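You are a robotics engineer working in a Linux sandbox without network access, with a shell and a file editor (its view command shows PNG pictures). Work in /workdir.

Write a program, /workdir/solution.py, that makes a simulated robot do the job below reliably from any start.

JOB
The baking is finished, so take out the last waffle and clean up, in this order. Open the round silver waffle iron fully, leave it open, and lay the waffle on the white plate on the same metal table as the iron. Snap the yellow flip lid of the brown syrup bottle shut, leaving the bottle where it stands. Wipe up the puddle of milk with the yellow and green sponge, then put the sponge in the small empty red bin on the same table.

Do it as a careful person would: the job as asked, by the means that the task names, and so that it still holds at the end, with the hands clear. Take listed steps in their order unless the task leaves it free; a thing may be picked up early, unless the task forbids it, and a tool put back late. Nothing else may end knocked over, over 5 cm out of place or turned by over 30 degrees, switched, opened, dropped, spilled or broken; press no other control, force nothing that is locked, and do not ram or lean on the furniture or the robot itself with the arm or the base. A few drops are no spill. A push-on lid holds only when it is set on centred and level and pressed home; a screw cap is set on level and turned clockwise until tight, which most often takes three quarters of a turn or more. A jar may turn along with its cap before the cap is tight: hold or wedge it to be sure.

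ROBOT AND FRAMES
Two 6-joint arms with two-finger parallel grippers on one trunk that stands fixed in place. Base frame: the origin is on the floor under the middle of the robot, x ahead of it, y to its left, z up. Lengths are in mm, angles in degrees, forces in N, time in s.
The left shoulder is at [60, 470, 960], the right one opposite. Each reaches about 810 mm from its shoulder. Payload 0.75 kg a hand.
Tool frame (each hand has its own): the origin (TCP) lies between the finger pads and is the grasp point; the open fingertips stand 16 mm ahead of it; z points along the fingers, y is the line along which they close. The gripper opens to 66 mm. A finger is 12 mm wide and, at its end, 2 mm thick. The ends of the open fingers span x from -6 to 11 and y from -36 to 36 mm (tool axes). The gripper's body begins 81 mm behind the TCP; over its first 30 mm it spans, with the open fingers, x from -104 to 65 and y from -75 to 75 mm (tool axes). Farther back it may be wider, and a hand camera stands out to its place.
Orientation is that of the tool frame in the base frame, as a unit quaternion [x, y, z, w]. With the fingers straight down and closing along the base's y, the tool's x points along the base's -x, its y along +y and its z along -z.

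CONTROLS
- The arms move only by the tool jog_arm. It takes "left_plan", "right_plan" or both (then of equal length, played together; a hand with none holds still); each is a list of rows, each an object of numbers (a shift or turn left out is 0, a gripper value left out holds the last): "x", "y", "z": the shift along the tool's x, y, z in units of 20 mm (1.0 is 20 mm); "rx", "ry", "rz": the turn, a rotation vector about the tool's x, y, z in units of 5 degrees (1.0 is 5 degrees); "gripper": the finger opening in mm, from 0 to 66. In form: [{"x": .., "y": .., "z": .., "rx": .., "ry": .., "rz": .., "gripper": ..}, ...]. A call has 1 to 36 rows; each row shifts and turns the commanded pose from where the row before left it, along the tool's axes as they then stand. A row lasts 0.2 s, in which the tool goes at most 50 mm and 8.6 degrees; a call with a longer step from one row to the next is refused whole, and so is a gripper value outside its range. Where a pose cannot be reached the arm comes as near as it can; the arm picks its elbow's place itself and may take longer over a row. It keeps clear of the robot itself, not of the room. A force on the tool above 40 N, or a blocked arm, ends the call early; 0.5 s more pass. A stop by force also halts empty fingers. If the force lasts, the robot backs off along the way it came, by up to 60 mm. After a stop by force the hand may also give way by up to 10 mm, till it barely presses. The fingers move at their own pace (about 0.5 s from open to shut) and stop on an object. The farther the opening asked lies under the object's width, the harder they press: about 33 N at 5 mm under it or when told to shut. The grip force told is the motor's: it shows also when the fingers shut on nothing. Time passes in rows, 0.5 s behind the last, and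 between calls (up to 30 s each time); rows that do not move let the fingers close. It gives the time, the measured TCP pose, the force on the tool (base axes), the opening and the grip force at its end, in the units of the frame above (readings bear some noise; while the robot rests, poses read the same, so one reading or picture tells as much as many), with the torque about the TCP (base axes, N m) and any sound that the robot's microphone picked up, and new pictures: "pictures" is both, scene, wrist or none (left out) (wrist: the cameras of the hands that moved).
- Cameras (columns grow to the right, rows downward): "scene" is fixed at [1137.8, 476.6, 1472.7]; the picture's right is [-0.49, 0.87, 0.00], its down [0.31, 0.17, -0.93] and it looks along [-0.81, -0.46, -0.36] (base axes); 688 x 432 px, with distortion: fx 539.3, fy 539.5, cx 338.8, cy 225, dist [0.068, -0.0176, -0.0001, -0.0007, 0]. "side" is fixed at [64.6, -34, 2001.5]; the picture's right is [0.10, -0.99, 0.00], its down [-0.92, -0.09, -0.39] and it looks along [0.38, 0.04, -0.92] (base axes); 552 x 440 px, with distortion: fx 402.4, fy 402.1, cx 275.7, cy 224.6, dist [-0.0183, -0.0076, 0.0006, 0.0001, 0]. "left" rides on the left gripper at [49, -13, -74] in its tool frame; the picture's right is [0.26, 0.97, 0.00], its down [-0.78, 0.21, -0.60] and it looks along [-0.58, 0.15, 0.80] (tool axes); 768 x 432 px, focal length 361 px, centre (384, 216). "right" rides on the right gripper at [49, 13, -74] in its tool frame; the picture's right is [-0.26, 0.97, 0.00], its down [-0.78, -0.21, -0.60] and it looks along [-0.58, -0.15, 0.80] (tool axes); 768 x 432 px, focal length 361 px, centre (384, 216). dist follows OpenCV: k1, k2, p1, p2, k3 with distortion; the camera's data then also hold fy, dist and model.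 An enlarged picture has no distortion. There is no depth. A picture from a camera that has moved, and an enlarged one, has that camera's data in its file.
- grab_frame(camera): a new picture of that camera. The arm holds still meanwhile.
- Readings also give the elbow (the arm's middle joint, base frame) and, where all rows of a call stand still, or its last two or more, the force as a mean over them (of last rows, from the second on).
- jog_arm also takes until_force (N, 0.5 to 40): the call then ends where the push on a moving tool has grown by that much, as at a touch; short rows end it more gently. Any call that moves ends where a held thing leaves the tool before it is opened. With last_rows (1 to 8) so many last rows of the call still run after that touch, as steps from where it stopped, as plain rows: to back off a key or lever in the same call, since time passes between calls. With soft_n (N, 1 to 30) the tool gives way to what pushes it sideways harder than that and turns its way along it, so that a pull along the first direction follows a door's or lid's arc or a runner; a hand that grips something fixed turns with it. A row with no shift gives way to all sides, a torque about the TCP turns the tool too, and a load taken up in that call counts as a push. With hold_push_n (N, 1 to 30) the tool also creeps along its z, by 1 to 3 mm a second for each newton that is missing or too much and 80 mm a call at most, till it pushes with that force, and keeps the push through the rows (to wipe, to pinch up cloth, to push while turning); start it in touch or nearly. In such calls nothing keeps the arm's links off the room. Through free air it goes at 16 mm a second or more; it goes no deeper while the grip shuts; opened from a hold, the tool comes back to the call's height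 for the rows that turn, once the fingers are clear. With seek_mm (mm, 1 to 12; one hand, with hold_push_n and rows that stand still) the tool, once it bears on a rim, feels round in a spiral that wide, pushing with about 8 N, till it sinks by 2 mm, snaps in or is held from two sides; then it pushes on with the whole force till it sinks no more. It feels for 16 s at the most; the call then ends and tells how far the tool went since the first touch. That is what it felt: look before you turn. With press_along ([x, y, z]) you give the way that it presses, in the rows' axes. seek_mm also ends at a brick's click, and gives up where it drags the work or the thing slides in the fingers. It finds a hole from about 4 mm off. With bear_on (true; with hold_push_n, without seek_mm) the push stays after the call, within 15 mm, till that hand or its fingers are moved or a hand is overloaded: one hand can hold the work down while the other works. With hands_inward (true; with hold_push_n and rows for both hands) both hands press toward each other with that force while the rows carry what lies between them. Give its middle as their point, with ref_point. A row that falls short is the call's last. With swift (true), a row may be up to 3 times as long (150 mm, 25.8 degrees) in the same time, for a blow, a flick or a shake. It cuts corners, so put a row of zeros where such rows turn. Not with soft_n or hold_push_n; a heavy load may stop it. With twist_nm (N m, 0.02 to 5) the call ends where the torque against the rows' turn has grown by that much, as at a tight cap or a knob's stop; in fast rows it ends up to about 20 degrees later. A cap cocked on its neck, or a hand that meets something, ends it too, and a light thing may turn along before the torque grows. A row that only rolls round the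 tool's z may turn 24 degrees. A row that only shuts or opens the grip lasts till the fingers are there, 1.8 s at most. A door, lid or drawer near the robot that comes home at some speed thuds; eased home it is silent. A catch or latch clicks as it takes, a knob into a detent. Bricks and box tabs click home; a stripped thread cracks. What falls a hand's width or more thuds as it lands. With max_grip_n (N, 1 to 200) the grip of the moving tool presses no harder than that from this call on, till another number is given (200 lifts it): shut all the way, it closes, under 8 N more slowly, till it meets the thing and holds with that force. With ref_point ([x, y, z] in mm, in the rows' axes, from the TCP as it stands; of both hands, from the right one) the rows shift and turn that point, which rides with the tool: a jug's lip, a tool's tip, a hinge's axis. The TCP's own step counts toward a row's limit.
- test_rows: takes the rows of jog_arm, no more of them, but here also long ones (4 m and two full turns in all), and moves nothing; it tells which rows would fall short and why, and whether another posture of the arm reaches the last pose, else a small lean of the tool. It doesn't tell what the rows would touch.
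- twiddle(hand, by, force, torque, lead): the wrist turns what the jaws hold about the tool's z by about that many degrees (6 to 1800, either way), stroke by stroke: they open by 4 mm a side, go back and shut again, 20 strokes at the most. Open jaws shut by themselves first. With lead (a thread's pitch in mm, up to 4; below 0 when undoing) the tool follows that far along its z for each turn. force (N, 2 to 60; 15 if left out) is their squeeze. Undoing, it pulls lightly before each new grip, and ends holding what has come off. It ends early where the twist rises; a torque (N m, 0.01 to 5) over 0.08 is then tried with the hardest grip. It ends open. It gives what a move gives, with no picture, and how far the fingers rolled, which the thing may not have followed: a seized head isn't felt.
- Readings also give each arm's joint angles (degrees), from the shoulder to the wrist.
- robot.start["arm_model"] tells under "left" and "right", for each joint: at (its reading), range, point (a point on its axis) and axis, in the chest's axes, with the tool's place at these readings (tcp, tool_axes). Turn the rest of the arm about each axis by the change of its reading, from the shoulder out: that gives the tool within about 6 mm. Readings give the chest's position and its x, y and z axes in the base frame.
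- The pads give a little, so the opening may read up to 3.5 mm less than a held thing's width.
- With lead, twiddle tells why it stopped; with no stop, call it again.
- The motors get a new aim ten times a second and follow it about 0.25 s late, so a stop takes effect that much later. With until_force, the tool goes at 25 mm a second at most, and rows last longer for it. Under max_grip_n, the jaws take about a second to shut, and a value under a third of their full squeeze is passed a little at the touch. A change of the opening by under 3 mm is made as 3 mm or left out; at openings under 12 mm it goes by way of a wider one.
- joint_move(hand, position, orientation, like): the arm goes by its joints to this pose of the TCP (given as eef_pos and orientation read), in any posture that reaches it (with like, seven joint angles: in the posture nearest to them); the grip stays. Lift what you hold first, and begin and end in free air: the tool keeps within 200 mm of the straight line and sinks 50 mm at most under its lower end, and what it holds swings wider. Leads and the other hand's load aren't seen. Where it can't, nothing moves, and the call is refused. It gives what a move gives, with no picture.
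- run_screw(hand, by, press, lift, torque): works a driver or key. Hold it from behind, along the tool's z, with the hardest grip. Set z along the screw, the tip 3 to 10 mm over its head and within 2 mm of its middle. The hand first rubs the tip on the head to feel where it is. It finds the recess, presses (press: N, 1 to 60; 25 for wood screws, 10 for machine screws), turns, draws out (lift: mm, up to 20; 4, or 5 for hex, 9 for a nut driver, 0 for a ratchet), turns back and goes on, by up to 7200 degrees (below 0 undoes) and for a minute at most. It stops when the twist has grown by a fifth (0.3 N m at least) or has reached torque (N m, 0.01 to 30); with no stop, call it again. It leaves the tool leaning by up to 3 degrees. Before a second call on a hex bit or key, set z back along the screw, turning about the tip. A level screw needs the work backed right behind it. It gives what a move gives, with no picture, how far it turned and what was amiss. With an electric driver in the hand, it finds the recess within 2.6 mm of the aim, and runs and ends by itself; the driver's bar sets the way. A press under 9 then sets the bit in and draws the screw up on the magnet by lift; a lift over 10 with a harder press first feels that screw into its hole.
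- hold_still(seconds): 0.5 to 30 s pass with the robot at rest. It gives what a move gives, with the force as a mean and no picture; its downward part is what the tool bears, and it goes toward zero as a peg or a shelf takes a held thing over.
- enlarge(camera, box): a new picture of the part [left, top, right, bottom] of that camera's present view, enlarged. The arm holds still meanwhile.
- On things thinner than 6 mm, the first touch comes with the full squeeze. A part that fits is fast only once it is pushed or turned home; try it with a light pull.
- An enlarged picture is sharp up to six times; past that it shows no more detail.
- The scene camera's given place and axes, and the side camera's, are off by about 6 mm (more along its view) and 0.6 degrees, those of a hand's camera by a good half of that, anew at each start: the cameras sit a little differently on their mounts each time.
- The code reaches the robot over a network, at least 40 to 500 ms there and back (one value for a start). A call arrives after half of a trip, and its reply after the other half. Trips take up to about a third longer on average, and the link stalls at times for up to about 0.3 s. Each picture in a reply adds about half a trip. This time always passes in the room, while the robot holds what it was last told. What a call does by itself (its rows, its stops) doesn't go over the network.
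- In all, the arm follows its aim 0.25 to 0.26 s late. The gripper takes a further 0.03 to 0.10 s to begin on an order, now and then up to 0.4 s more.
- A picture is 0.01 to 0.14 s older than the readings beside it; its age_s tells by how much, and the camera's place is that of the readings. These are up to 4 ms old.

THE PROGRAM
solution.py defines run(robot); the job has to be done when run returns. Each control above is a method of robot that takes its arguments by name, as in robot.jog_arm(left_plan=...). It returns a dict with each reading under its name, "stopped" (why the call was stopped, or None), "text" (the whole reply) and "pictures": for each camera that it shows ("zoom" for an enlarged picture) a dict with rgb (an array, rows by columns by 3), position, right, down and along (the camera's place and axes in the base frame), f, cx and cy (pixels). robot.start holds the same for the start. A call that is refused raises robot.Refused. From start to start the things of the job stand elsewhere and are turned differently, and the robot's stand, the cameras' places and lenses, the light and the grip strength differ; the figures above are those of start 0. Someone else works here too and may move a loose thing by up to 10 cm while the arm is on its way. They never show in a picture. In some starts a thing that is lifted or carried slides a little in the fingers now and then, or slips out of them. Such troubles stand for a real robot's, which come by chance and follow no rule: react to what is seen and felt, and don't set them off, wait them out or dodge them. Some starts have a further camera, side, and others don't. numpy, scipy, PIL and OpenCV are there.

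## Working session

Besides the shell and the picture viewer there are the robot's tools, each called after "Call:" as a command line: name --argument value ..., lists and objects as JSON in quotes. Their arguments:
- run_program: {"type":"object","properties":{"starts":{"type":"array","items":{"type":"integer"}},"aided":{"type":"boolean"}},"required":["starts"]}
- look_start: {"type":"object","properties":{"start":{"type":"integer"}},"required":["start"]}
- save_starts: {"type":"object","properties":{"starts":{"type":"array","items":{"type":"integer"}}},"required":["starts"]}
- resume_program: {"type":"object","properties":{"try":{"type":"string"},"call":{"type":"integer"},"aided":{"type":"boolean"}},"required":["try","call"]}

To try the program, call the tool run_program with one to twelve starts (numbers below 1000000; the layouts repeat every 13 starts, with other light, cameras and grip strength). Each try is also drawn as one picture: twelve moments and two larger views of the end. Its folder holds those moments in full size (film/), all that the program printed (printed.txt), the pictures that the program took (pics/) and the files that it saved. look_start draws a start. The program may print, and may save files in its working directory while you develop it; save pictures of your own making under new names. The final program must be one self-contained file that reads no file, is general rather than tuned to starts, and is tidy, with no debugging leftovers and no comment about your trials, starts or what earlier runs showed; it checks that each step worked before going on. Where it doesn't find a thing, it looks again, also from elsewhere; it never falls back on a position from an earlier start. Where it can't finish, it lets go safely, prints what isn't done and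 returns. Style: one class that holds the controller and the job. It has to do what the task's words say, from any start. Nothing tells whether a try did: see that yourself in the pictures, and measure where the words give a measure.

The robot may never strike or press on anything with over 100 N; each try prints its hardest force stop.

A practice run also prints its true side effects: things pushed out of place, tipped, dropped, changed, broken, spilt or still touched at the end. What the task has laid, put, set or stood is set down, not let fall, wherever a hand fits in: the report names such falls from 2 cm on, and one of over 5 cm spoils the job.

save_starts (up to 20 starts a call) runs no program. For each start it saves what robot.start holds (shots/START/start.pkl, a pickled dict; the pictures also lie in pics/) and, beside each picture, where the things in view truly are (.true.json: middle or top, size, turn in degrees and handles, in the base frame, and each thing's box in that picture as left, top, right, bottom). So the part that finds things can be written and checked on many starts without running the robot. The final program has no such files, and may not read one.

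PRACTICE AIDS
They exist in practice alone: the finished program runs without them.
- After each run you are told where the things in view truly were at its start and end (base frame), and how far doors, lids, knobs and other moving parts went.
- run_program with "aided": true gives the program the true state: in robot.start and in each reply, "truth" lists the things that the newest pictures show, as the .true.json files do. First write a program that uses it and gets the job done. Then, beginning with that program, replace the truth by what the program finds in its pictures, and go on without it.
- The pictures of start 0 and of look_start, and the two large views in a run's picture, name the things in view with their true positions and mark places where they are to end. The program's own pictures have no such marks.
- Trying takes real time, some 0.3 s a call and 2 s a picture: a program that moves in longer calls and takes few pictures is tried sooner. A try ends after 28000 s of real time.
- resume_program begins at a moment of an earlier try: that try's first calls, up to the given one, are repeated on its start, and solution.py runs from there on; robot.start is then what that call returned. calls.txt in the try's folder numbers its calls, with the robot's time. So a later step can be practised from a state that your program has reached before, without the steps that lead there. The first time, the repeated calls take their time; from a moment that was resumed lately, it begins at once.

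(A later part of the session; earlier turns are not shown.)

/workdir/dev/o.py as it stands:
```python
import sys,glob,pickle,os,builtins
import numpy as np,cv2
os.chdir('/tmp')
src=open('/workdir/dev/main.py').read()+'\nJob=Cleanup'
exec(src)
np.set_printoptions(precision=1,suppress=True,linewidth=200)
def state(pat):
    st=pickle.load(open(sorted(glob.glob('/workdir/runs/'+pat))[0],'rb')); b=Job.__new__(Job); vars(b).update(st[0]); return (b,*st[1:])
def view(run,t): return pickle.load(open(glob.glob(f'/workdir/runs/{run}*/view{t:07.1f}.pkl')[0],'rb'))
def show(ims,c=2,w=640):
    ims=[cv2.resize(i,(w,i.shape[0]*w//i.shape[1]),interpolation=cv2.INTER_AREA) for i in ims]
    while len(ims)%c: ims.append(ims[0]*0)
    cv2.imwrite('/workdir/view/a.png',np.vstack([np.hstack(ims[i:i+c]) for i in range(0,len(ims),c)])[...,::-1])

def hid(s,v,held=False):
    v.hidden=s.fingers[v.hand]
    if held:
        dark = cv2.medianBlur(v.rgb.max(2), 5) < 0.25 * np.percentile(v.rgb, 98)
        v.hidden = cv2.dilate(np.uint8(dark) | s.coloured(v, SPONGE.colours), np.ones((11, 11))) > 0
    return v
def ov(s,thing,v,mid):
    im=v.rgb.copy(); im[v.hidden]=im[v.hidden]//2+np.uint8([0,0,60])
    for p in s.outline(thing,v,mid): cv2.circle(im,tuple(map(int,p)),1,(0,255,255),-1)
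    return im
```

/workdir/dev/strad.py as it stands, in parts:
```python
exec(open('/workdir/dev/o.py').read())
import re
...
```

Call:
run_program --starts '[145,146,147,148,149,150,151,152,153,154,155,156]'

```text
start 145: the program ran to its end; ended at 482 s after 316 calls; force stops 1, the hardest at 40 N; side effects: none; picture: runs/060_start145/film.png
truly, at the start (base frame, mm): waffle iron lid middle [480.0, -100.0, 925.0], turned to -0.0 degrees (shut 0.0, open 100.0); side plate middle [392.0, 193.0, 860.0], turned 168.0 degrees; maple flavour bottle flip lid middle [340.0, -164.0, 1037.0], turned to 70.0 degrees (shut 0.0, open 150.0); sponge middle [355.0, -348.0, 866.0]; red bin top [505.0, -310.0, 854.0], turned -90.0 degrees; maple flavour bottle middle [340.0, -180.0, 933.0], turned 0.0 degrees; small bin middle [505.0, -310.0, 878.0], turned -90.0 degrees
truly, at the end (base frame, mm): waffle iron lid middle [659.0, -97.0, 1027.0], turned to 100.0 degrees (shut 0.0, open 100.0); waffle middle [391.0, 193.0, 866.0]; side plate middle [392.0, 194.0, 860.0], turned 168.0 degrees; maple flavour bottle flip lid middle [340.0, -180.0, 1021.0], turned to -0.0 degrees (shut 0.0, open 150.0); sponge middle [503.0, -315.0, 871.0]; red bin top [507.0, -310.0, 854.0], turned -90.0 degrees; maple flavour bottle middle [340.0, -180.0, 933.0], turned 0.0 degrees; small bin middle [507.0, -310.0, 878.0], turned -90.0 degrees
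truly, parts that move: waffle iron lid turns from 0 (shut) to 100 (open) degrees: -0 at the start, -0 to 100 on the way, 100 at the end; maple flavour bottle flip lid turns from 0 (shut) to 150 (open) degrees: 70 at the start, -0 to 70 on the way, -0 at the end; browning dial turns from 0 (shut) to 240 (open) degrees: 0 at the start, 0 to 0 on the way, 0 at the end; control cabinet door turns from 0 (shut) to 115 (open) degrees: 0 at the start, 0 to 0 on the way, 0 at the end
Setback in opening the waffle iron: the right arm was stopped

start 146: the program ran to its end; ended at 415 s after 263 calls; force stops 0; side effects: none; picture: runs/060_start146/film.png
truly, at the start (base frame, mm): waffle iron lid middle [480.0, -100.0, 925.0], turned to -0.0 degrees (shut 0.0, open 100.0); side plate middle [414.0, 192.0, 860.0], turned -152.0 degrees; maple flavour bottle flip lid middle [340.0, -164.0, 1037.0], turned to 70.0 degrees (shut 0.0, open 150.0); sponge middle [353.0, -369.0, 866.0]; red bin top [496.0, -324.0, 854.0], turned 2.0 degrees; maple flavour bottle middle [340.0, -180.0, 933.0], turned 0.0 degrees; small bin middle [496.0, -324.0, 878.0], turned 2.0 degrees
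truly, at the end (base frame, mm): waffle iron lid middle [647.0, -100.0, 1027.0], turned to 100.0 degrees (shut 0.0, open 100.0); waffle middle [414.0, 189.0, 866.0]; side plate middle [414.0, 193.0, 860.0], turned -151.0 degrees; maple flavour bottle flip lid middle [340.0, -180.0, 1021.0], turned to -0.0 degrees (shut 0.0, open 150.0); sponge middle [495.0, -324.0, 870.0]; red bin top [496.0, -324.0, 854.0], turned 2.0 degrees; maple flavour bottle middle [340.0, -180.0, 933.0], turned 0.0 degrees; small bin middle [496.0, -324.0, 878.0], turned 2.0 degrees
truly, parts that move: waffle iron lid turns from 0 (shut) to 100 (open) degrees: -0 at the start, -0 to 100 on the way, 100 at the end; maple flavour bottle flip lid turns from 0 (shut) to 150 (open) degrees: 70 at the start, -0 to 70 on the way, -0 at the end; browning dial turns from 0 (shut) to 240 (open) degrees: 0 at the start, 0 to 0 on the way, 0 at the end

start 147: the program ran to its end; ended at 423 s after 265 calls; force stops 0; side effects: none; picture: runs/060_start147/film.png
truly, at the start (base frame, mm): waffle iron lid middle [480.0, -100.0, 925.0], turned to -0.0 degrees (shut 0.0, open 100.0); side plate middle [395.0, 70.0, 860.0], turned -90.0 degrees; maple flavour bottle flip lid middle [340.0, -164.0, 1037.0], turned to 70.0 degrees (shut 0.0, open 150.0); sponge middle [361.0, -354.0, 866.0]; red bin top [505.0, -310.0, 854.0], turned -90.0 degrees; maple flavour bottle middle [340.0, -180.0, 933.0], turned 0.0 degrees; small bin middle [505.0, -310.0, 878.0], turned -90.0 degrees
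truly, at the end (base frame, mm): waffle iron lid middle [647.0, -100.0, 1027.0], turned to 100.0 degrees (shut 0.0, open 100.0); waffle middle [393.0, 69.0, 866.0]; side plate middle [396.0, 68.0, 860.0], turned -89.0 degrees; maple flavour bottle flip lid middle [340.0, -180.0, 1021.0], turned to -0.0 degrees (shut 0.0, open 150.0); sponge middle [509.0, -310.0, 871.0]; red bin top [506.0, -309.0, 854.0], turned -91.0 degrees; maple flavour bottle middle [340.0, -180.0, 933.0], turned 0.0 degrees; small bin middle [506.0, -309.0, 878.0], turned -91.0 degrees
truly, parts that move: waffle iron lid turns from 0 (shut) to 100 (open) degrees: -0 at the start, -0 to 100 on the way, 100 at the end; maple flavour bottle flip lid turns from 0 (shut) to 150 (open) degrees: 70 at the start, -0 to 70 on the way, -0 at the end; browning dial turns from 0 (shut) to 240 (open) degrees: 0 at the start, 0 to 0 on the way, 0 at the end

start 148: the program ran to its end; ended at 420 s after 267 calls; force stops 0; side effects: none; picture: runs/060_start148/film.png
truly, at the start (base frame, mm): waffle iron lid middle [480.0, -100.0, 925.0], turned to -0.0 degrees (shut 0.0, open 100.0); side plate middle [395.0, 70.0, 860.0], turned -90.0 degrees; maple flavour bottle flip lid middle [340.0, -164.0, 1037.0], turned to 70.0 degrees (shut 0.0, open 150.0); sponge middle [370.0, -360.0, 866.0]; red bin top [511.0, -323.0, 854.0], turned -177.0 degrees; maple flavour bottle middle [340.0, -180.0, 933.0], turned 0.0 degrees; small bin middle [511.0, -323.0, 878.0], turned -177.0 degrees
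truly, at the end (base frame, mm): waffle iron lid middle [647.0, -100.0, 1027.0], turned to 100.0 degrees (shut 0.0, open 100.0); waffle middle [392.0, 69.0, 866.0]; side plate middle [395.0, 68.0, 860.0], turned -90.0 degrees; maple flavour bottle flip lid middle [340.0, -180.0, 1021.0], turned to -0.0 degrees (shut 0.0, open 150.0); sponge middle [508.0, -331.0, 870.0]; red bin top [511.0, -323.0, 854.0], turned -177.0 degrees; maple flavour bottle middle [340.0, -180.0, 933.0], turned 0.0 degrees; small bin middle [511.0, -323.0, 878.0], turned -177.0 degrees
truly, parts that move: waffle iron lid turns from 0 (shut) to 100 (open) degrees: -0 at the start, -0 to 100 on the way, 100 at the end; maple flavour bottle flip lid turns from 0 (shut) to 150 (open) degrees: 70 at the start, -0 to 70 on the way, -0 at the end; browning dial turns from 0 (shut) to 240 (open) degrees: 0 at the start, 0 to 0 on the way, 0 at the end

start 149: the program ran to its end; ended at 390 s after 265 calls; force stops 0; side effects: none; picture: runs/060_start149/film.png
truly, at the start (base frame, mm): waffle iron lid middle [480.0, -100.0, 925.0], turned to -0.0 degrees (shut 0.0, open 100.0); side plate middle [439.0, 143.0, 860.0], turned 86.0 degrees; maple flavour bottle flip lid middle [340.0, -164.0, 1037.0], turned to 70.0 degrees (shut 0.0, open 150.0); sponge middle [370.0, -360.0, 866.0]; red bin top [505.0, -310.0, 854.0], turned -90.0 degrees; maple flavour bottle middle [340.0, -180.0, 933.0], turned 0.0 degrees; small bin middle [505.0, -310.0, 878.0], turned -90.0 degrees
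truly, at the end (base frame, mm): waffle iron lid middle [647.0, -100.0, 1027.0], turned to 100.0 degrees (shut 0.0, open 100.0); waffle middle [439.0, 140.0, 866.0]; side plate middle [440.0, 143.0, 860.0], turned 86.0 degrees; maple flavour bottle flip lid middle [340.0, -180.0, 1021.0], turned to -0.0 degrees (shut 0.0, open 150.0); sponge middle [498.0, -307.0, 871.0]; red bin top [507.0, -309.0, 854.0], turned -90.0 degrees; maple flavour bottle middle [340.0, -180.0, 933.0], turned 0.0 degrees; small bin middle [507.0, -309.0, 878.0], turned -90.0 degrees
truly, parts that move: waffle iron lid turns from 0 (shut) to 100 (open) degrees: -0 at the start, -0 to 100 on the way, 100 at the end; maple flavour bottle flip lid turns from 0 (shut) to 150 (open) degrees: 70 at the start, -0 to 70 on the way, -0 at the end; browning dial turns from 0 (shut) to 240 (open) degrees: 0 at the start, 0 to 0 on the way, 0 at the end

start 150: the program ran to its end; ended at 435 s after 265 calls; force stops 0; side effects: none; picture: runs/060_start150/film.png
truly, at the start (base frame, mm): waffle iron lid middle [480.0, -100.0, 925.0], turned to -0.0 degrees (shut 0.0, open 100.0); side plate middle [395.0, 70.0, 860.0], turned -90.0 degrees; maple flavour bottle flip lid middle [340.0, -164.0, 1037.0], turned to 70.0 degrees (shut 0.0, open 150.0); sponge middle [354.0, -355.0, 866.0]; red bin top [505.0, -310.0, 854.0], turned -90.0 degrees; maple flavour bottle middle [340.0, -180.0, 933.0], turned 0.0 degrees; small bin middle [505.0, -310.0, 878.0], turned -90.0 degrees
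truly, at the end (base frame, mm): waffle iron lid middle [647.0, -100.0, 1027.0], turned to 100.0 degrees (shut 0.0, open 100.0); waffle middle [397.0, 72.0, 866.0]; side plate middle [394.0, 71.0, 860.0], turned -90.0 degrees; maple flavour bottle flip lid middle [340.0, -180.0, 1021.0], turned to -0.0 degrees (shut 0.0, open 150.0); sponge middle [515.0, -307.0, 871.0]; red bin top [509.0, -308.0, 854.0], turned -91.0 degrees; maple flavour bottle middle [340.0, -180.0, 933.0], turned 0.0 degrees; small bin middle [509.0, -308.0, 878.0], turned -91.0 degrees
truly, parts that move: waffle iron lid turns from 0 (shut) to 100 (open) degrees: -0 at the start, -0 to 100 on the way, 100 at the end; maple flavour bottle flip lid turns from 0 (shut) to 150 (open) degrees: 70 at the start, -0 to 70 on the way, -0 at the end; browning dial turns from 0 (shut) to 240 (open) degrees: 0 at the start, 0 to 0 on the way, 0 at the end

start 151: the program ran to its end; ended at 522 s after 342 calls; force stops 0; side effects: none; picture: runs/060_start151/film.png
truly, at the start (base frame, mm): waffle iron lid middle [480.0, -100.0, 925.0], turned to -0.0 degrees (shut 0.0, open 100.0); side plate middle [385.0, 133.0, 860.0], turned -84.0 degrees; maple flavour bottle flip lid middle [340.0, -164.0, 1037.0], turned to 70.0 degrees (shut 0.0, open 150.0); sponge middle [370.0, -360.0, 866.0]; red bin top [505.0, -310.0, 854.0], turned -90.0 degrees; maple flavour bottle middle [340.0, -180.0, 933.0], turned 0.0 degrees; small bin middle [505.0, -310.0, 878.0], turned -90.0 degrees
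truly, at the end (base frame, mm): waffle iron lid middle [646.0, -98.0, 1027.0], turned to 100.0 degrees (shut 0.0, open 100.0); waffle middle [383.0, 133.0, 866.0]; side plate middle [385.0, 134.0, 860.0], turned -83.0 degrees; maple flavour bottle flip lid middle [340.0, -180.0, 1021.0], turned to -0.0 degrees (shut 0.0, open 150.0); sponge middle [495.0, -310.0, 870.0]; red bin top [507.0, -309.0, 854.0], turned -90.0 degrees; maple flavour bottle middle [340.0, -180.0, 933.0], turned 0.0 degrees; small bin middle [506.0, -309.0, 878.0], turned -90.0 degrees
truly, parts that move: waffle iron lid turns from 0 (shut) to 100 (open) degrees: -0 at the start, -0 to 100 on the way, 100 at the end; maple flavour bottle flip lid turns from 0 (shut) to 150 (open) degrees: 70 at the start, -0 to 70 on the way, -0 at the end; browning dial turns from 0 (shut) to 240 (open) degrees: 0 at the start, 0 to 0 on the way, 0 at the end
Setback in laying the waffle on the plate: the waffle is not in the fingers
Setback in laying the waffle on the plate: the waffle is not in the fingers

start 152: the program ran to its end; ended at 387 s after 260 calls; force stops 0; side effects: none; picture: runs/060_start152/film.png
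truly, at the start (base frame, mm): waffle iron lid middle [480.0, -100.0, 925.0], turned to -0.0 degrees (shut 0.0, open 100.0); side plate middle [423.0, 150.0, 860.0], turned 163.0 degrees; maple flavour bottle flip lid middle [340.0, -164.0, 1037.0], turned to 70.0 degrees (shut 0.0, open 150.0); sponge middle [370.0, -360.0, 866.0]; red bin top [502.0, -316.0, 854.0], turned -177.0 degrees; maple flavour bottle middle [340.0, -180.0, 933.0], turned 0.0 degrees; small bin middle [502.0, -316.0, 878.0], turned -177.0 degrees
truly, at the end (base frame, mm): waffle iron lid middle [647.0, -100.0, 1027.0], turned to 100.0 degrees (shut 0.0, open 100.0); waffle middle [417.0, 155.0, 866.0]; side plate middle [425.0, 149.0, 860.0], turned 164.0 degrees; maple flavour bottle flip lid middle [340.0, -180.0, 1021.0], turned to -0.0 degrees (shut 0.0, open 150.0); sponge middle [512.0, -330.0, 870.0]; red bin top [515.0, -315.0, 854.0], turned -175.0 degrees; maple flavour bottle middle [340.0, -180.0, 933.0], turned 0.0 degrees; small bin middle [515.0, -315.0, 878.0], turned -175.0 degrees
truly, parts that move: waffle iron lid turns from 0 (shut) to 100 (open) degrees: -0 at the start, -0 to 100 on the way, 100 at the end; maple flavour bottle flip lid turns from 0 (shut) to 150 (open) degrees: 70 at the start, -0 to 70 on the way, -0 at the end; browning dial turns from 0 (shut) to 240 (open) degrees: 0 at the start, 0 to 0 on the way, 0 at the end

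start 153: the program ran to its end; ended at 390 s after 266 calls; force stops 0; side effects: none; picture: runs/060_start153/film.png
truly, at the start (base frame, mm): waffle iron lid middle [480.0, -150.0, 925.0], turned to -0.0 degrees (shut 0.0, open 100.0); side plate middle [374.0, 98.0, 860.0], turned 3.0 degrees; maple flavour bottle flip lid middle [340.0, -214.0, 1037.0], turned to 70.0 degrees (shut 0.0, open 150.0); sponge middle [360.0, -397.0, 866.0]; red bin top [505.0, -360.0, 854.0], turned -90.0 degrees; maple flavour bottle middle [340.0, -230.0, 933.0], turned 0.0 degrees; small bin middle [505.0, -360.0, 878.0], turned -90.0 degrees; browning dial middle [490.0, -150.0, 954.0], turned to 0.0 degrees (shut 0.0, open 240.0); skewer fork middle [632.0, 624.0, 871.0], turned -91.0 degrees
truly, at the end (base frame, mm): waffle iron lid middle [647.0, -150.0, 1027.0], turned to 100.0 degrees (shut 0.0, open 100.0); waffle middle [370.0, 93.0, 866.0]; side plate middle [375.0, 97.0, 860.0], turned 4.0 degrees; maple flavour bottle flip lid middle [340.0, -230.0, 1021.0], turned to -0.0 degrees (shut 0.0, open 150.0); sponge middle [501.0, -361.0, 870.0]; red bin top [508.0, -360.0, 854.0], turned -90.0 degrees; maple flavour bottle middle [340.0, -230.0, 933.0], turned 0.0 degrees; small bin middle [508.0, -360.0, 878.0], turned -90.0 degrees; waffle iron middle [485.0, -150.0, 876.0], turned -90.0 degrees
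truly, parts that move: waffle iron lid turns from 0 (shut) to 100 (open) degrees: -0 at the start, -0 to 100 on the way, 100 at the end; maple flavour bottle flip lid turns from 0 (shut) to 150 (open) degrees: 70 at the start, -0 to 70 on the way, -0 at the end; browning dial turns from 0 (shut) to 240 (open) degrees: 0 at the start, 0 to 0 on the way, 0 at the end

start 154: the program ran to its end; ended at 408 s after 260 calls; force stops 0; side effects: none; picture: runs/060_start154/film.png
truly, at the start (base frame, mm): waffle iron lid middle [480.0, -100.0, 925.0], turned to -0.0 degrees (shut 0.0, open 100.0); side plate middle [416.0, 135.0, 860.0], turned -167.0 degrees; maple flavour bottle flip lid middle [340.0, -164.0, 1037.0], turned to 70.0 degrees (shut 0.0, open 150.0); sponge middle [352.0, -364.0, 866.0]; red bin top [505.0, -310.0, 854.0], turned -90.0 degrees; maple flavour bottle middle [340.0, -180.0, 933.0], turned 0.0 degrees; small bin middle [505.0, -310.0, 878.0], turned -90.0 degrees
truly, at the end (base frame, mm): waffle iron lid middle [647.0, -99.0, 1027.0], turned to 100.0 degrees (shut 0.0, open 100.0); waffle middle [416.0, 135.0, 866.0]; side plate middle [417.0, 135.0, 860.0], turned -166.0 degrees; maple flavour bottle flip lid middle [340.0, -180.0, 1021.0], turned to -0.0 degrees (shut 0.0, open 150.0); sponge middle [512.0, -309.0, 871.0]; red bin top [508.0, -310.0, 854.0], turned -90.0 degrees; maple flavour bottle middle [340.0, -180.0, 933.0], turned 0.0 degrees; small bin middle [508.0, -310.0, 878.0], turned -90.0 degrees
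truly, parts that move: waffle iron lid turns from 0 (shut) to 100 (open) degrees: -0 at the start, -0 to 100 on the way, 100 at the end; maple flavour bottle flip lid turns from 0 (shut) to 150 (open) degrees: 70 at the start, -0 to 70 on the way, -0 at the end; browning dial turns from 0 (shut) to 240 (open) degrees: 0 at the start, 0 to 0 on the way, 0 at the end

start 155: the program ran to its end; ended at 414 s after 269 calls; force stops 0; side effects: none; picture: runs/060_start155/film.png
truly, at the start (base frame, mm): waffle iron lid middle [480.0, -100.0, 925.0], turned to -0.0 degrees (shut 0.0, open 100.0); side plate middle [427.0, 142.0, 860.0], turned 89.0 degrees; maple flavour bottle flip lid middle [340.0, -164.0, 1037.0], turned to 70.0 degrees (shut 0.0, open 150.0); sponge middle [352.0, -355.0, 866.0]; red bin top [518.0, -315.0, 854.0], turned -84.0 degrees; maple flavour bottle middle [340.0, -180.0, 933.0], turned 0.0 degrees; small bin middle [518.0, -315.0, 878.0], turned -84.0 degrees
truly, at the end (base frame, mm): waffle iron lid middle [647.0, -99.0, 1027.0], turned to 100.0 degrees (shut 0.0, open 100.0); waffle middle [429.0, 143.0, 866.0]; side plate middle [428.0, 142.0, 860.0], turned 89.0 degrees; maple flavour bottle flip lid middle [340.0, -180.0, 1021.0], turned to -0.0 degrees (shut 0.0, open 150.0); sponge middle [530.0, -315.0, 871.0]; red bin top [525.0, -315.0, 854.0], turned -84.0 degrees; maple flavour bottle middle [340.0, -180.0, 933.0], turned 0.0 degrees; small bin middle [525.0, -315.0, 878.0], turned -84.0 degrees
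truly, parts that move: waffle iron lid turns from 0 (shut) to 100 (open) degrees: -0 at the start, -0 to 100 on the way, 100 at the end; maple flavour bottle flip lid turns from 0 (shut) to 150 (open) degrees: 70 at the start, -0 to 70 on the way, -0 at the end; browning dial turns from 0 (shut) to 240 (open) degrees: 0 at the start, 0 to 0 on the way, 0 at the end

start 156: the program ran to its end; ended at 417 s after 262 calls; force stops 0; side effects: none; picture: runs/060_start156/film.png
truly, at the start (base frame, mm): waffle iron lid middle [480.0, -100.0, 925.0], turned to -0.0 degrees (shut 0.0, open 100.0); side plate middle [395.0, 70.0, 860.0], turned -90.0 degrees; maple flavour bottle flip lid middle [340.0, -164.0, 1037.0], turned to 70.0 degrees (shut 0.0, open 150.0); sponge middle [356.0, -369.0, 866.0]; red bin top [514.0, -327.0, 854.0], turned -87.0 degrees; maple flavour bottle middle [340.0, -180.0, 933.0], turned 0.0 degrees; small bin middle [514.0, -327.0, 878.0], turned -87.0 degrees
truly, at the end (base frame, mm): waffle iron lid middle [648.0, -99.0, 1027.0], turned to 100.0 degrees (shut 0.0, open 100.0); waffle middle [392.0, 71.0, 866.0]; side plate middle [395.0, 70.0, 860.0], turned -90.0 degrees; maple flavour bottle flip lid middle [340.0, -180.0, 1021.0], turned to -0.0 degrees (shut 0.0, open 150.0); sponge middle [505.0, -328.0, 871.0]; red bin top [516.0, -328.0, 854.0], turned -87.0 degrees; maple flavour bottle middle [340.0, -180.0, 933.0], turned 0.0 degrees; small bin middle [516.0, -328.0, 878.0], turned -87.0 degrees
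truly, parts that move: waffle iron lid turns from 0 (shut) to 100 (open) degrees: -0 at the start, -0 to 100 on the way, 100 at the end; maple flavour bottle flip lid turns from 0 (shut) to 150 (open) degrees: 70 at the start, -0 to 70 on the way, -0 at the end; browning dial turns from 0 (shut) to 240 (open) degrees: 0 at the start, 0 to 0 on the way, 0 at the end
```

```bash
cd /workdir; ls runs/060_start145/pics | tail -4; python3 - <<'E'
exec(open('/workdir/dev/o.py').read())
import json
ims=[]
for d in sorted(glob.glob('/workdir/runs/060_*')):
    f=sorted(glob.glob(d+'/pics/*right.png'))[-2]
    im=cv2.imread(f)[...,::-1][0:260,280:680].copy(); im=np.uint8(np.clip(im*(225/np.percentile(im,97)),0,255)); cv2.putText(im,d[-3:],(5,18),0,.6,(255,255,0),2); ims.append(im)
show(ims,4,380)
E
sed -n 70,95p runs/060_start145/calls.txt | tr '\n' ';'
```

```text
351_right.json
351_right.png
354_right.json
354_right.png
70 84.3 s grab_frame;71 92.6 s jog_arm;72 99.4 s jog_arm;73 100.2 s jog_arm;74 101.1 s jog_arm;75 102.0 s jog_arm;76 102.8 s jog_arm;77 104.6 s jog_arm;78 105.8 s jog_arm;79 107.1 s jog_arm;80 108.7 s jog_arm;81 110.2 s jog_arm;82 111.7 s jog_arm;83 113.1 s jog_arm;84 114.6 s jog_arm;85 116.1 s jog_arm;86 117.4 s jog_arm;87 119.3 s jog_arm;88 120.3 s jog_arm;89 121.6 s jog_arm;90 122.9 s jog_arm;91 123.8 s jog_arm;92 124.8 s jog_arm;93 125.9 s jog_arm;94 130.8 s jog_arm;95 132.9 s jog_arm;
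```

View /workdir/view/a.png

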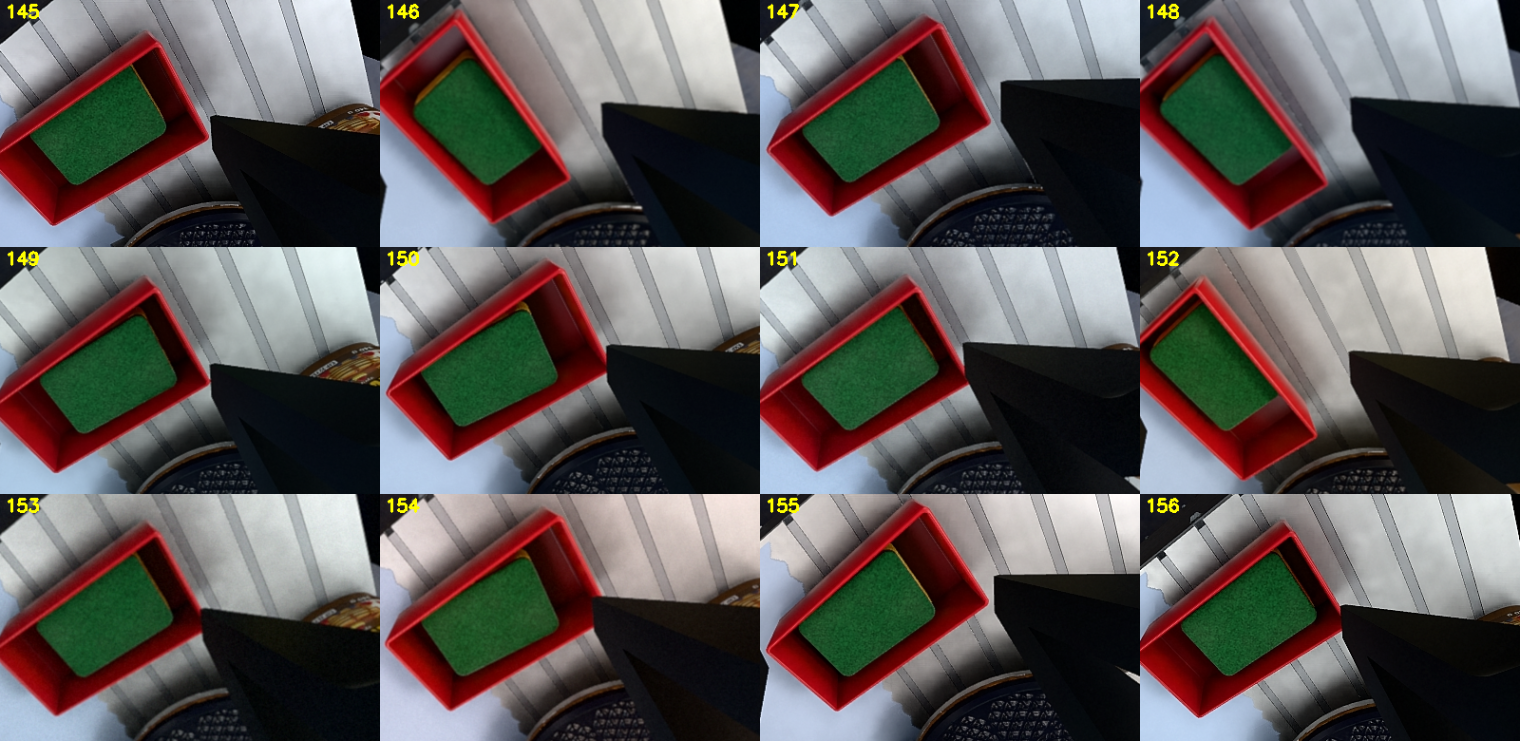

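```bash
cd /workdir; python3 - <<'E'
exec(open('/workdir/dev/o.py').read())
ims=[]
for d in sorted(glob.glob('/workdir/runs/060_*')):
    f=sorted(glob.glob(d+'/pics/*right.png'))[-7]
    im=cv2.imread(f)[...,::-1][0:150,520:745].copy(); im=cv2.resize(np.uint8(np.clip(im*(225/np.percentile(im,97)),0,255)),None,fx=2,fy=2,interpolation=cv2.INTER_CUBIC); cv2.putText(im,d[-3:],(5,18),0,.6,(255,255,0),2); ims.append(im)
show(ims,4,380)
E
cmp solution.py dev/main.py && cmp solution.py runs/060_start156/solution.py && echo same
```

```text
same
```

View /workdir/view/a.png

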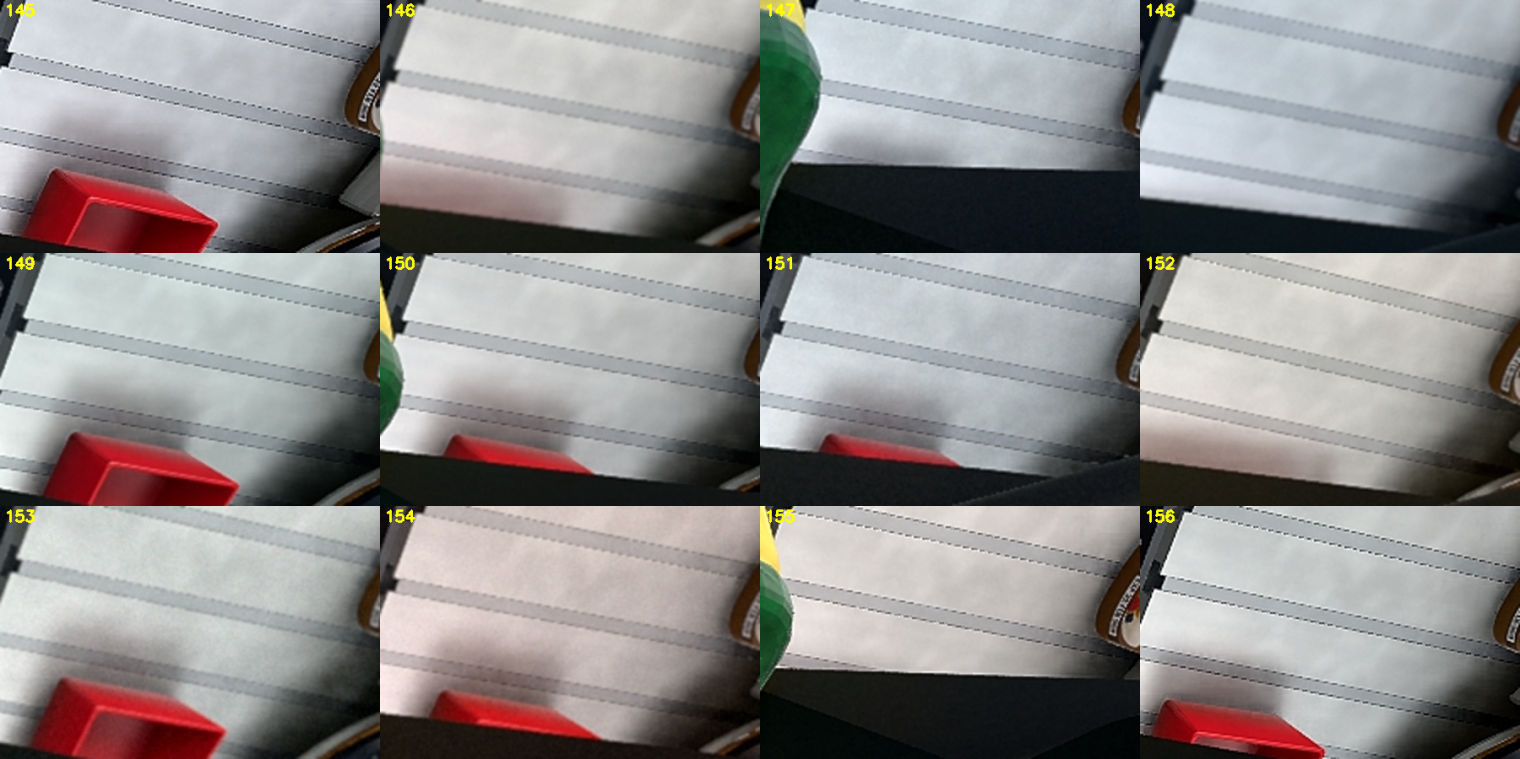

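View /workdir/runs/060_start151/film.png

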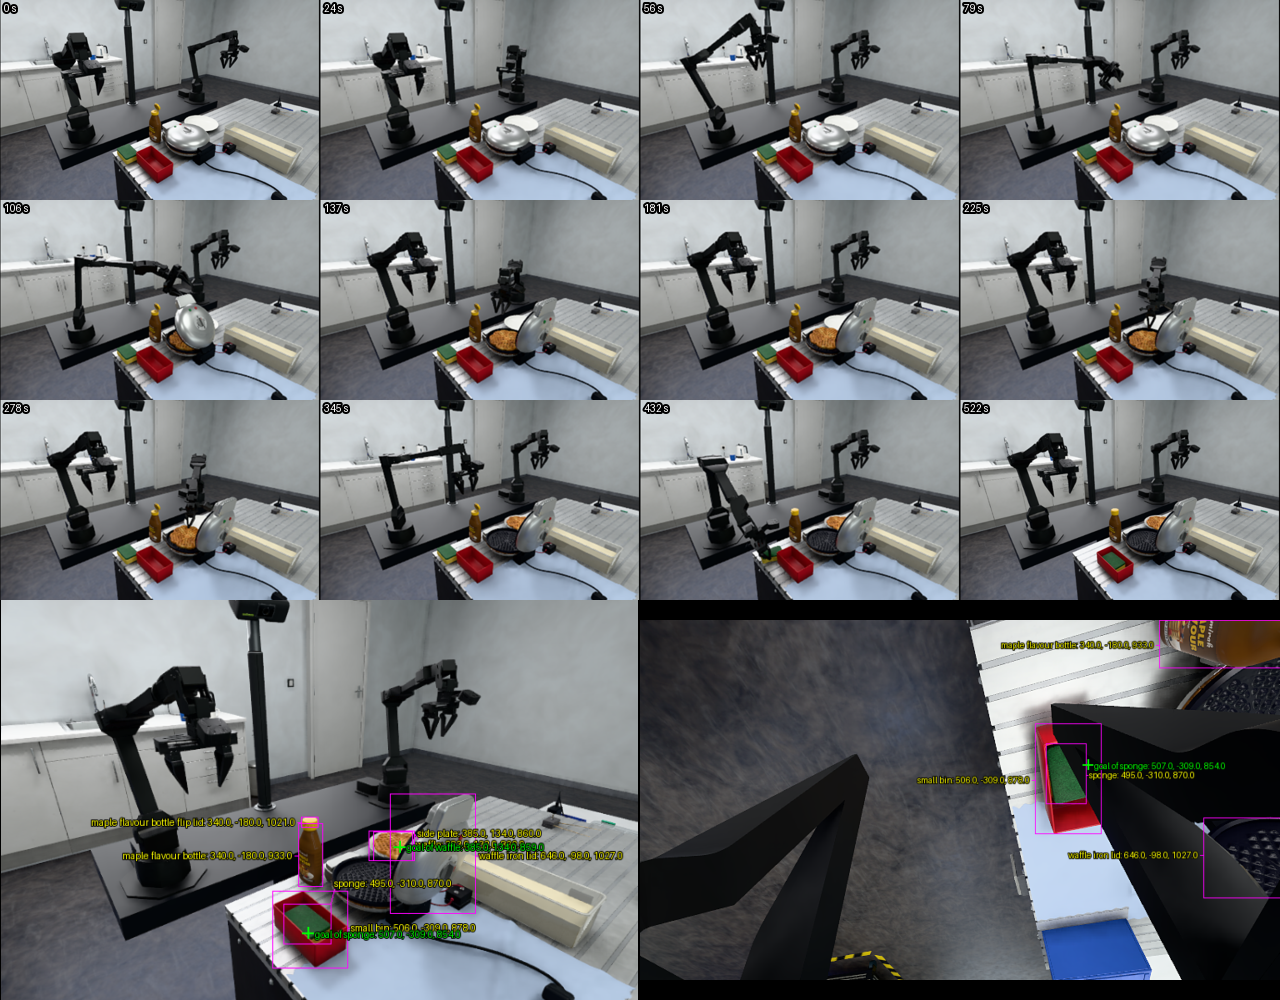

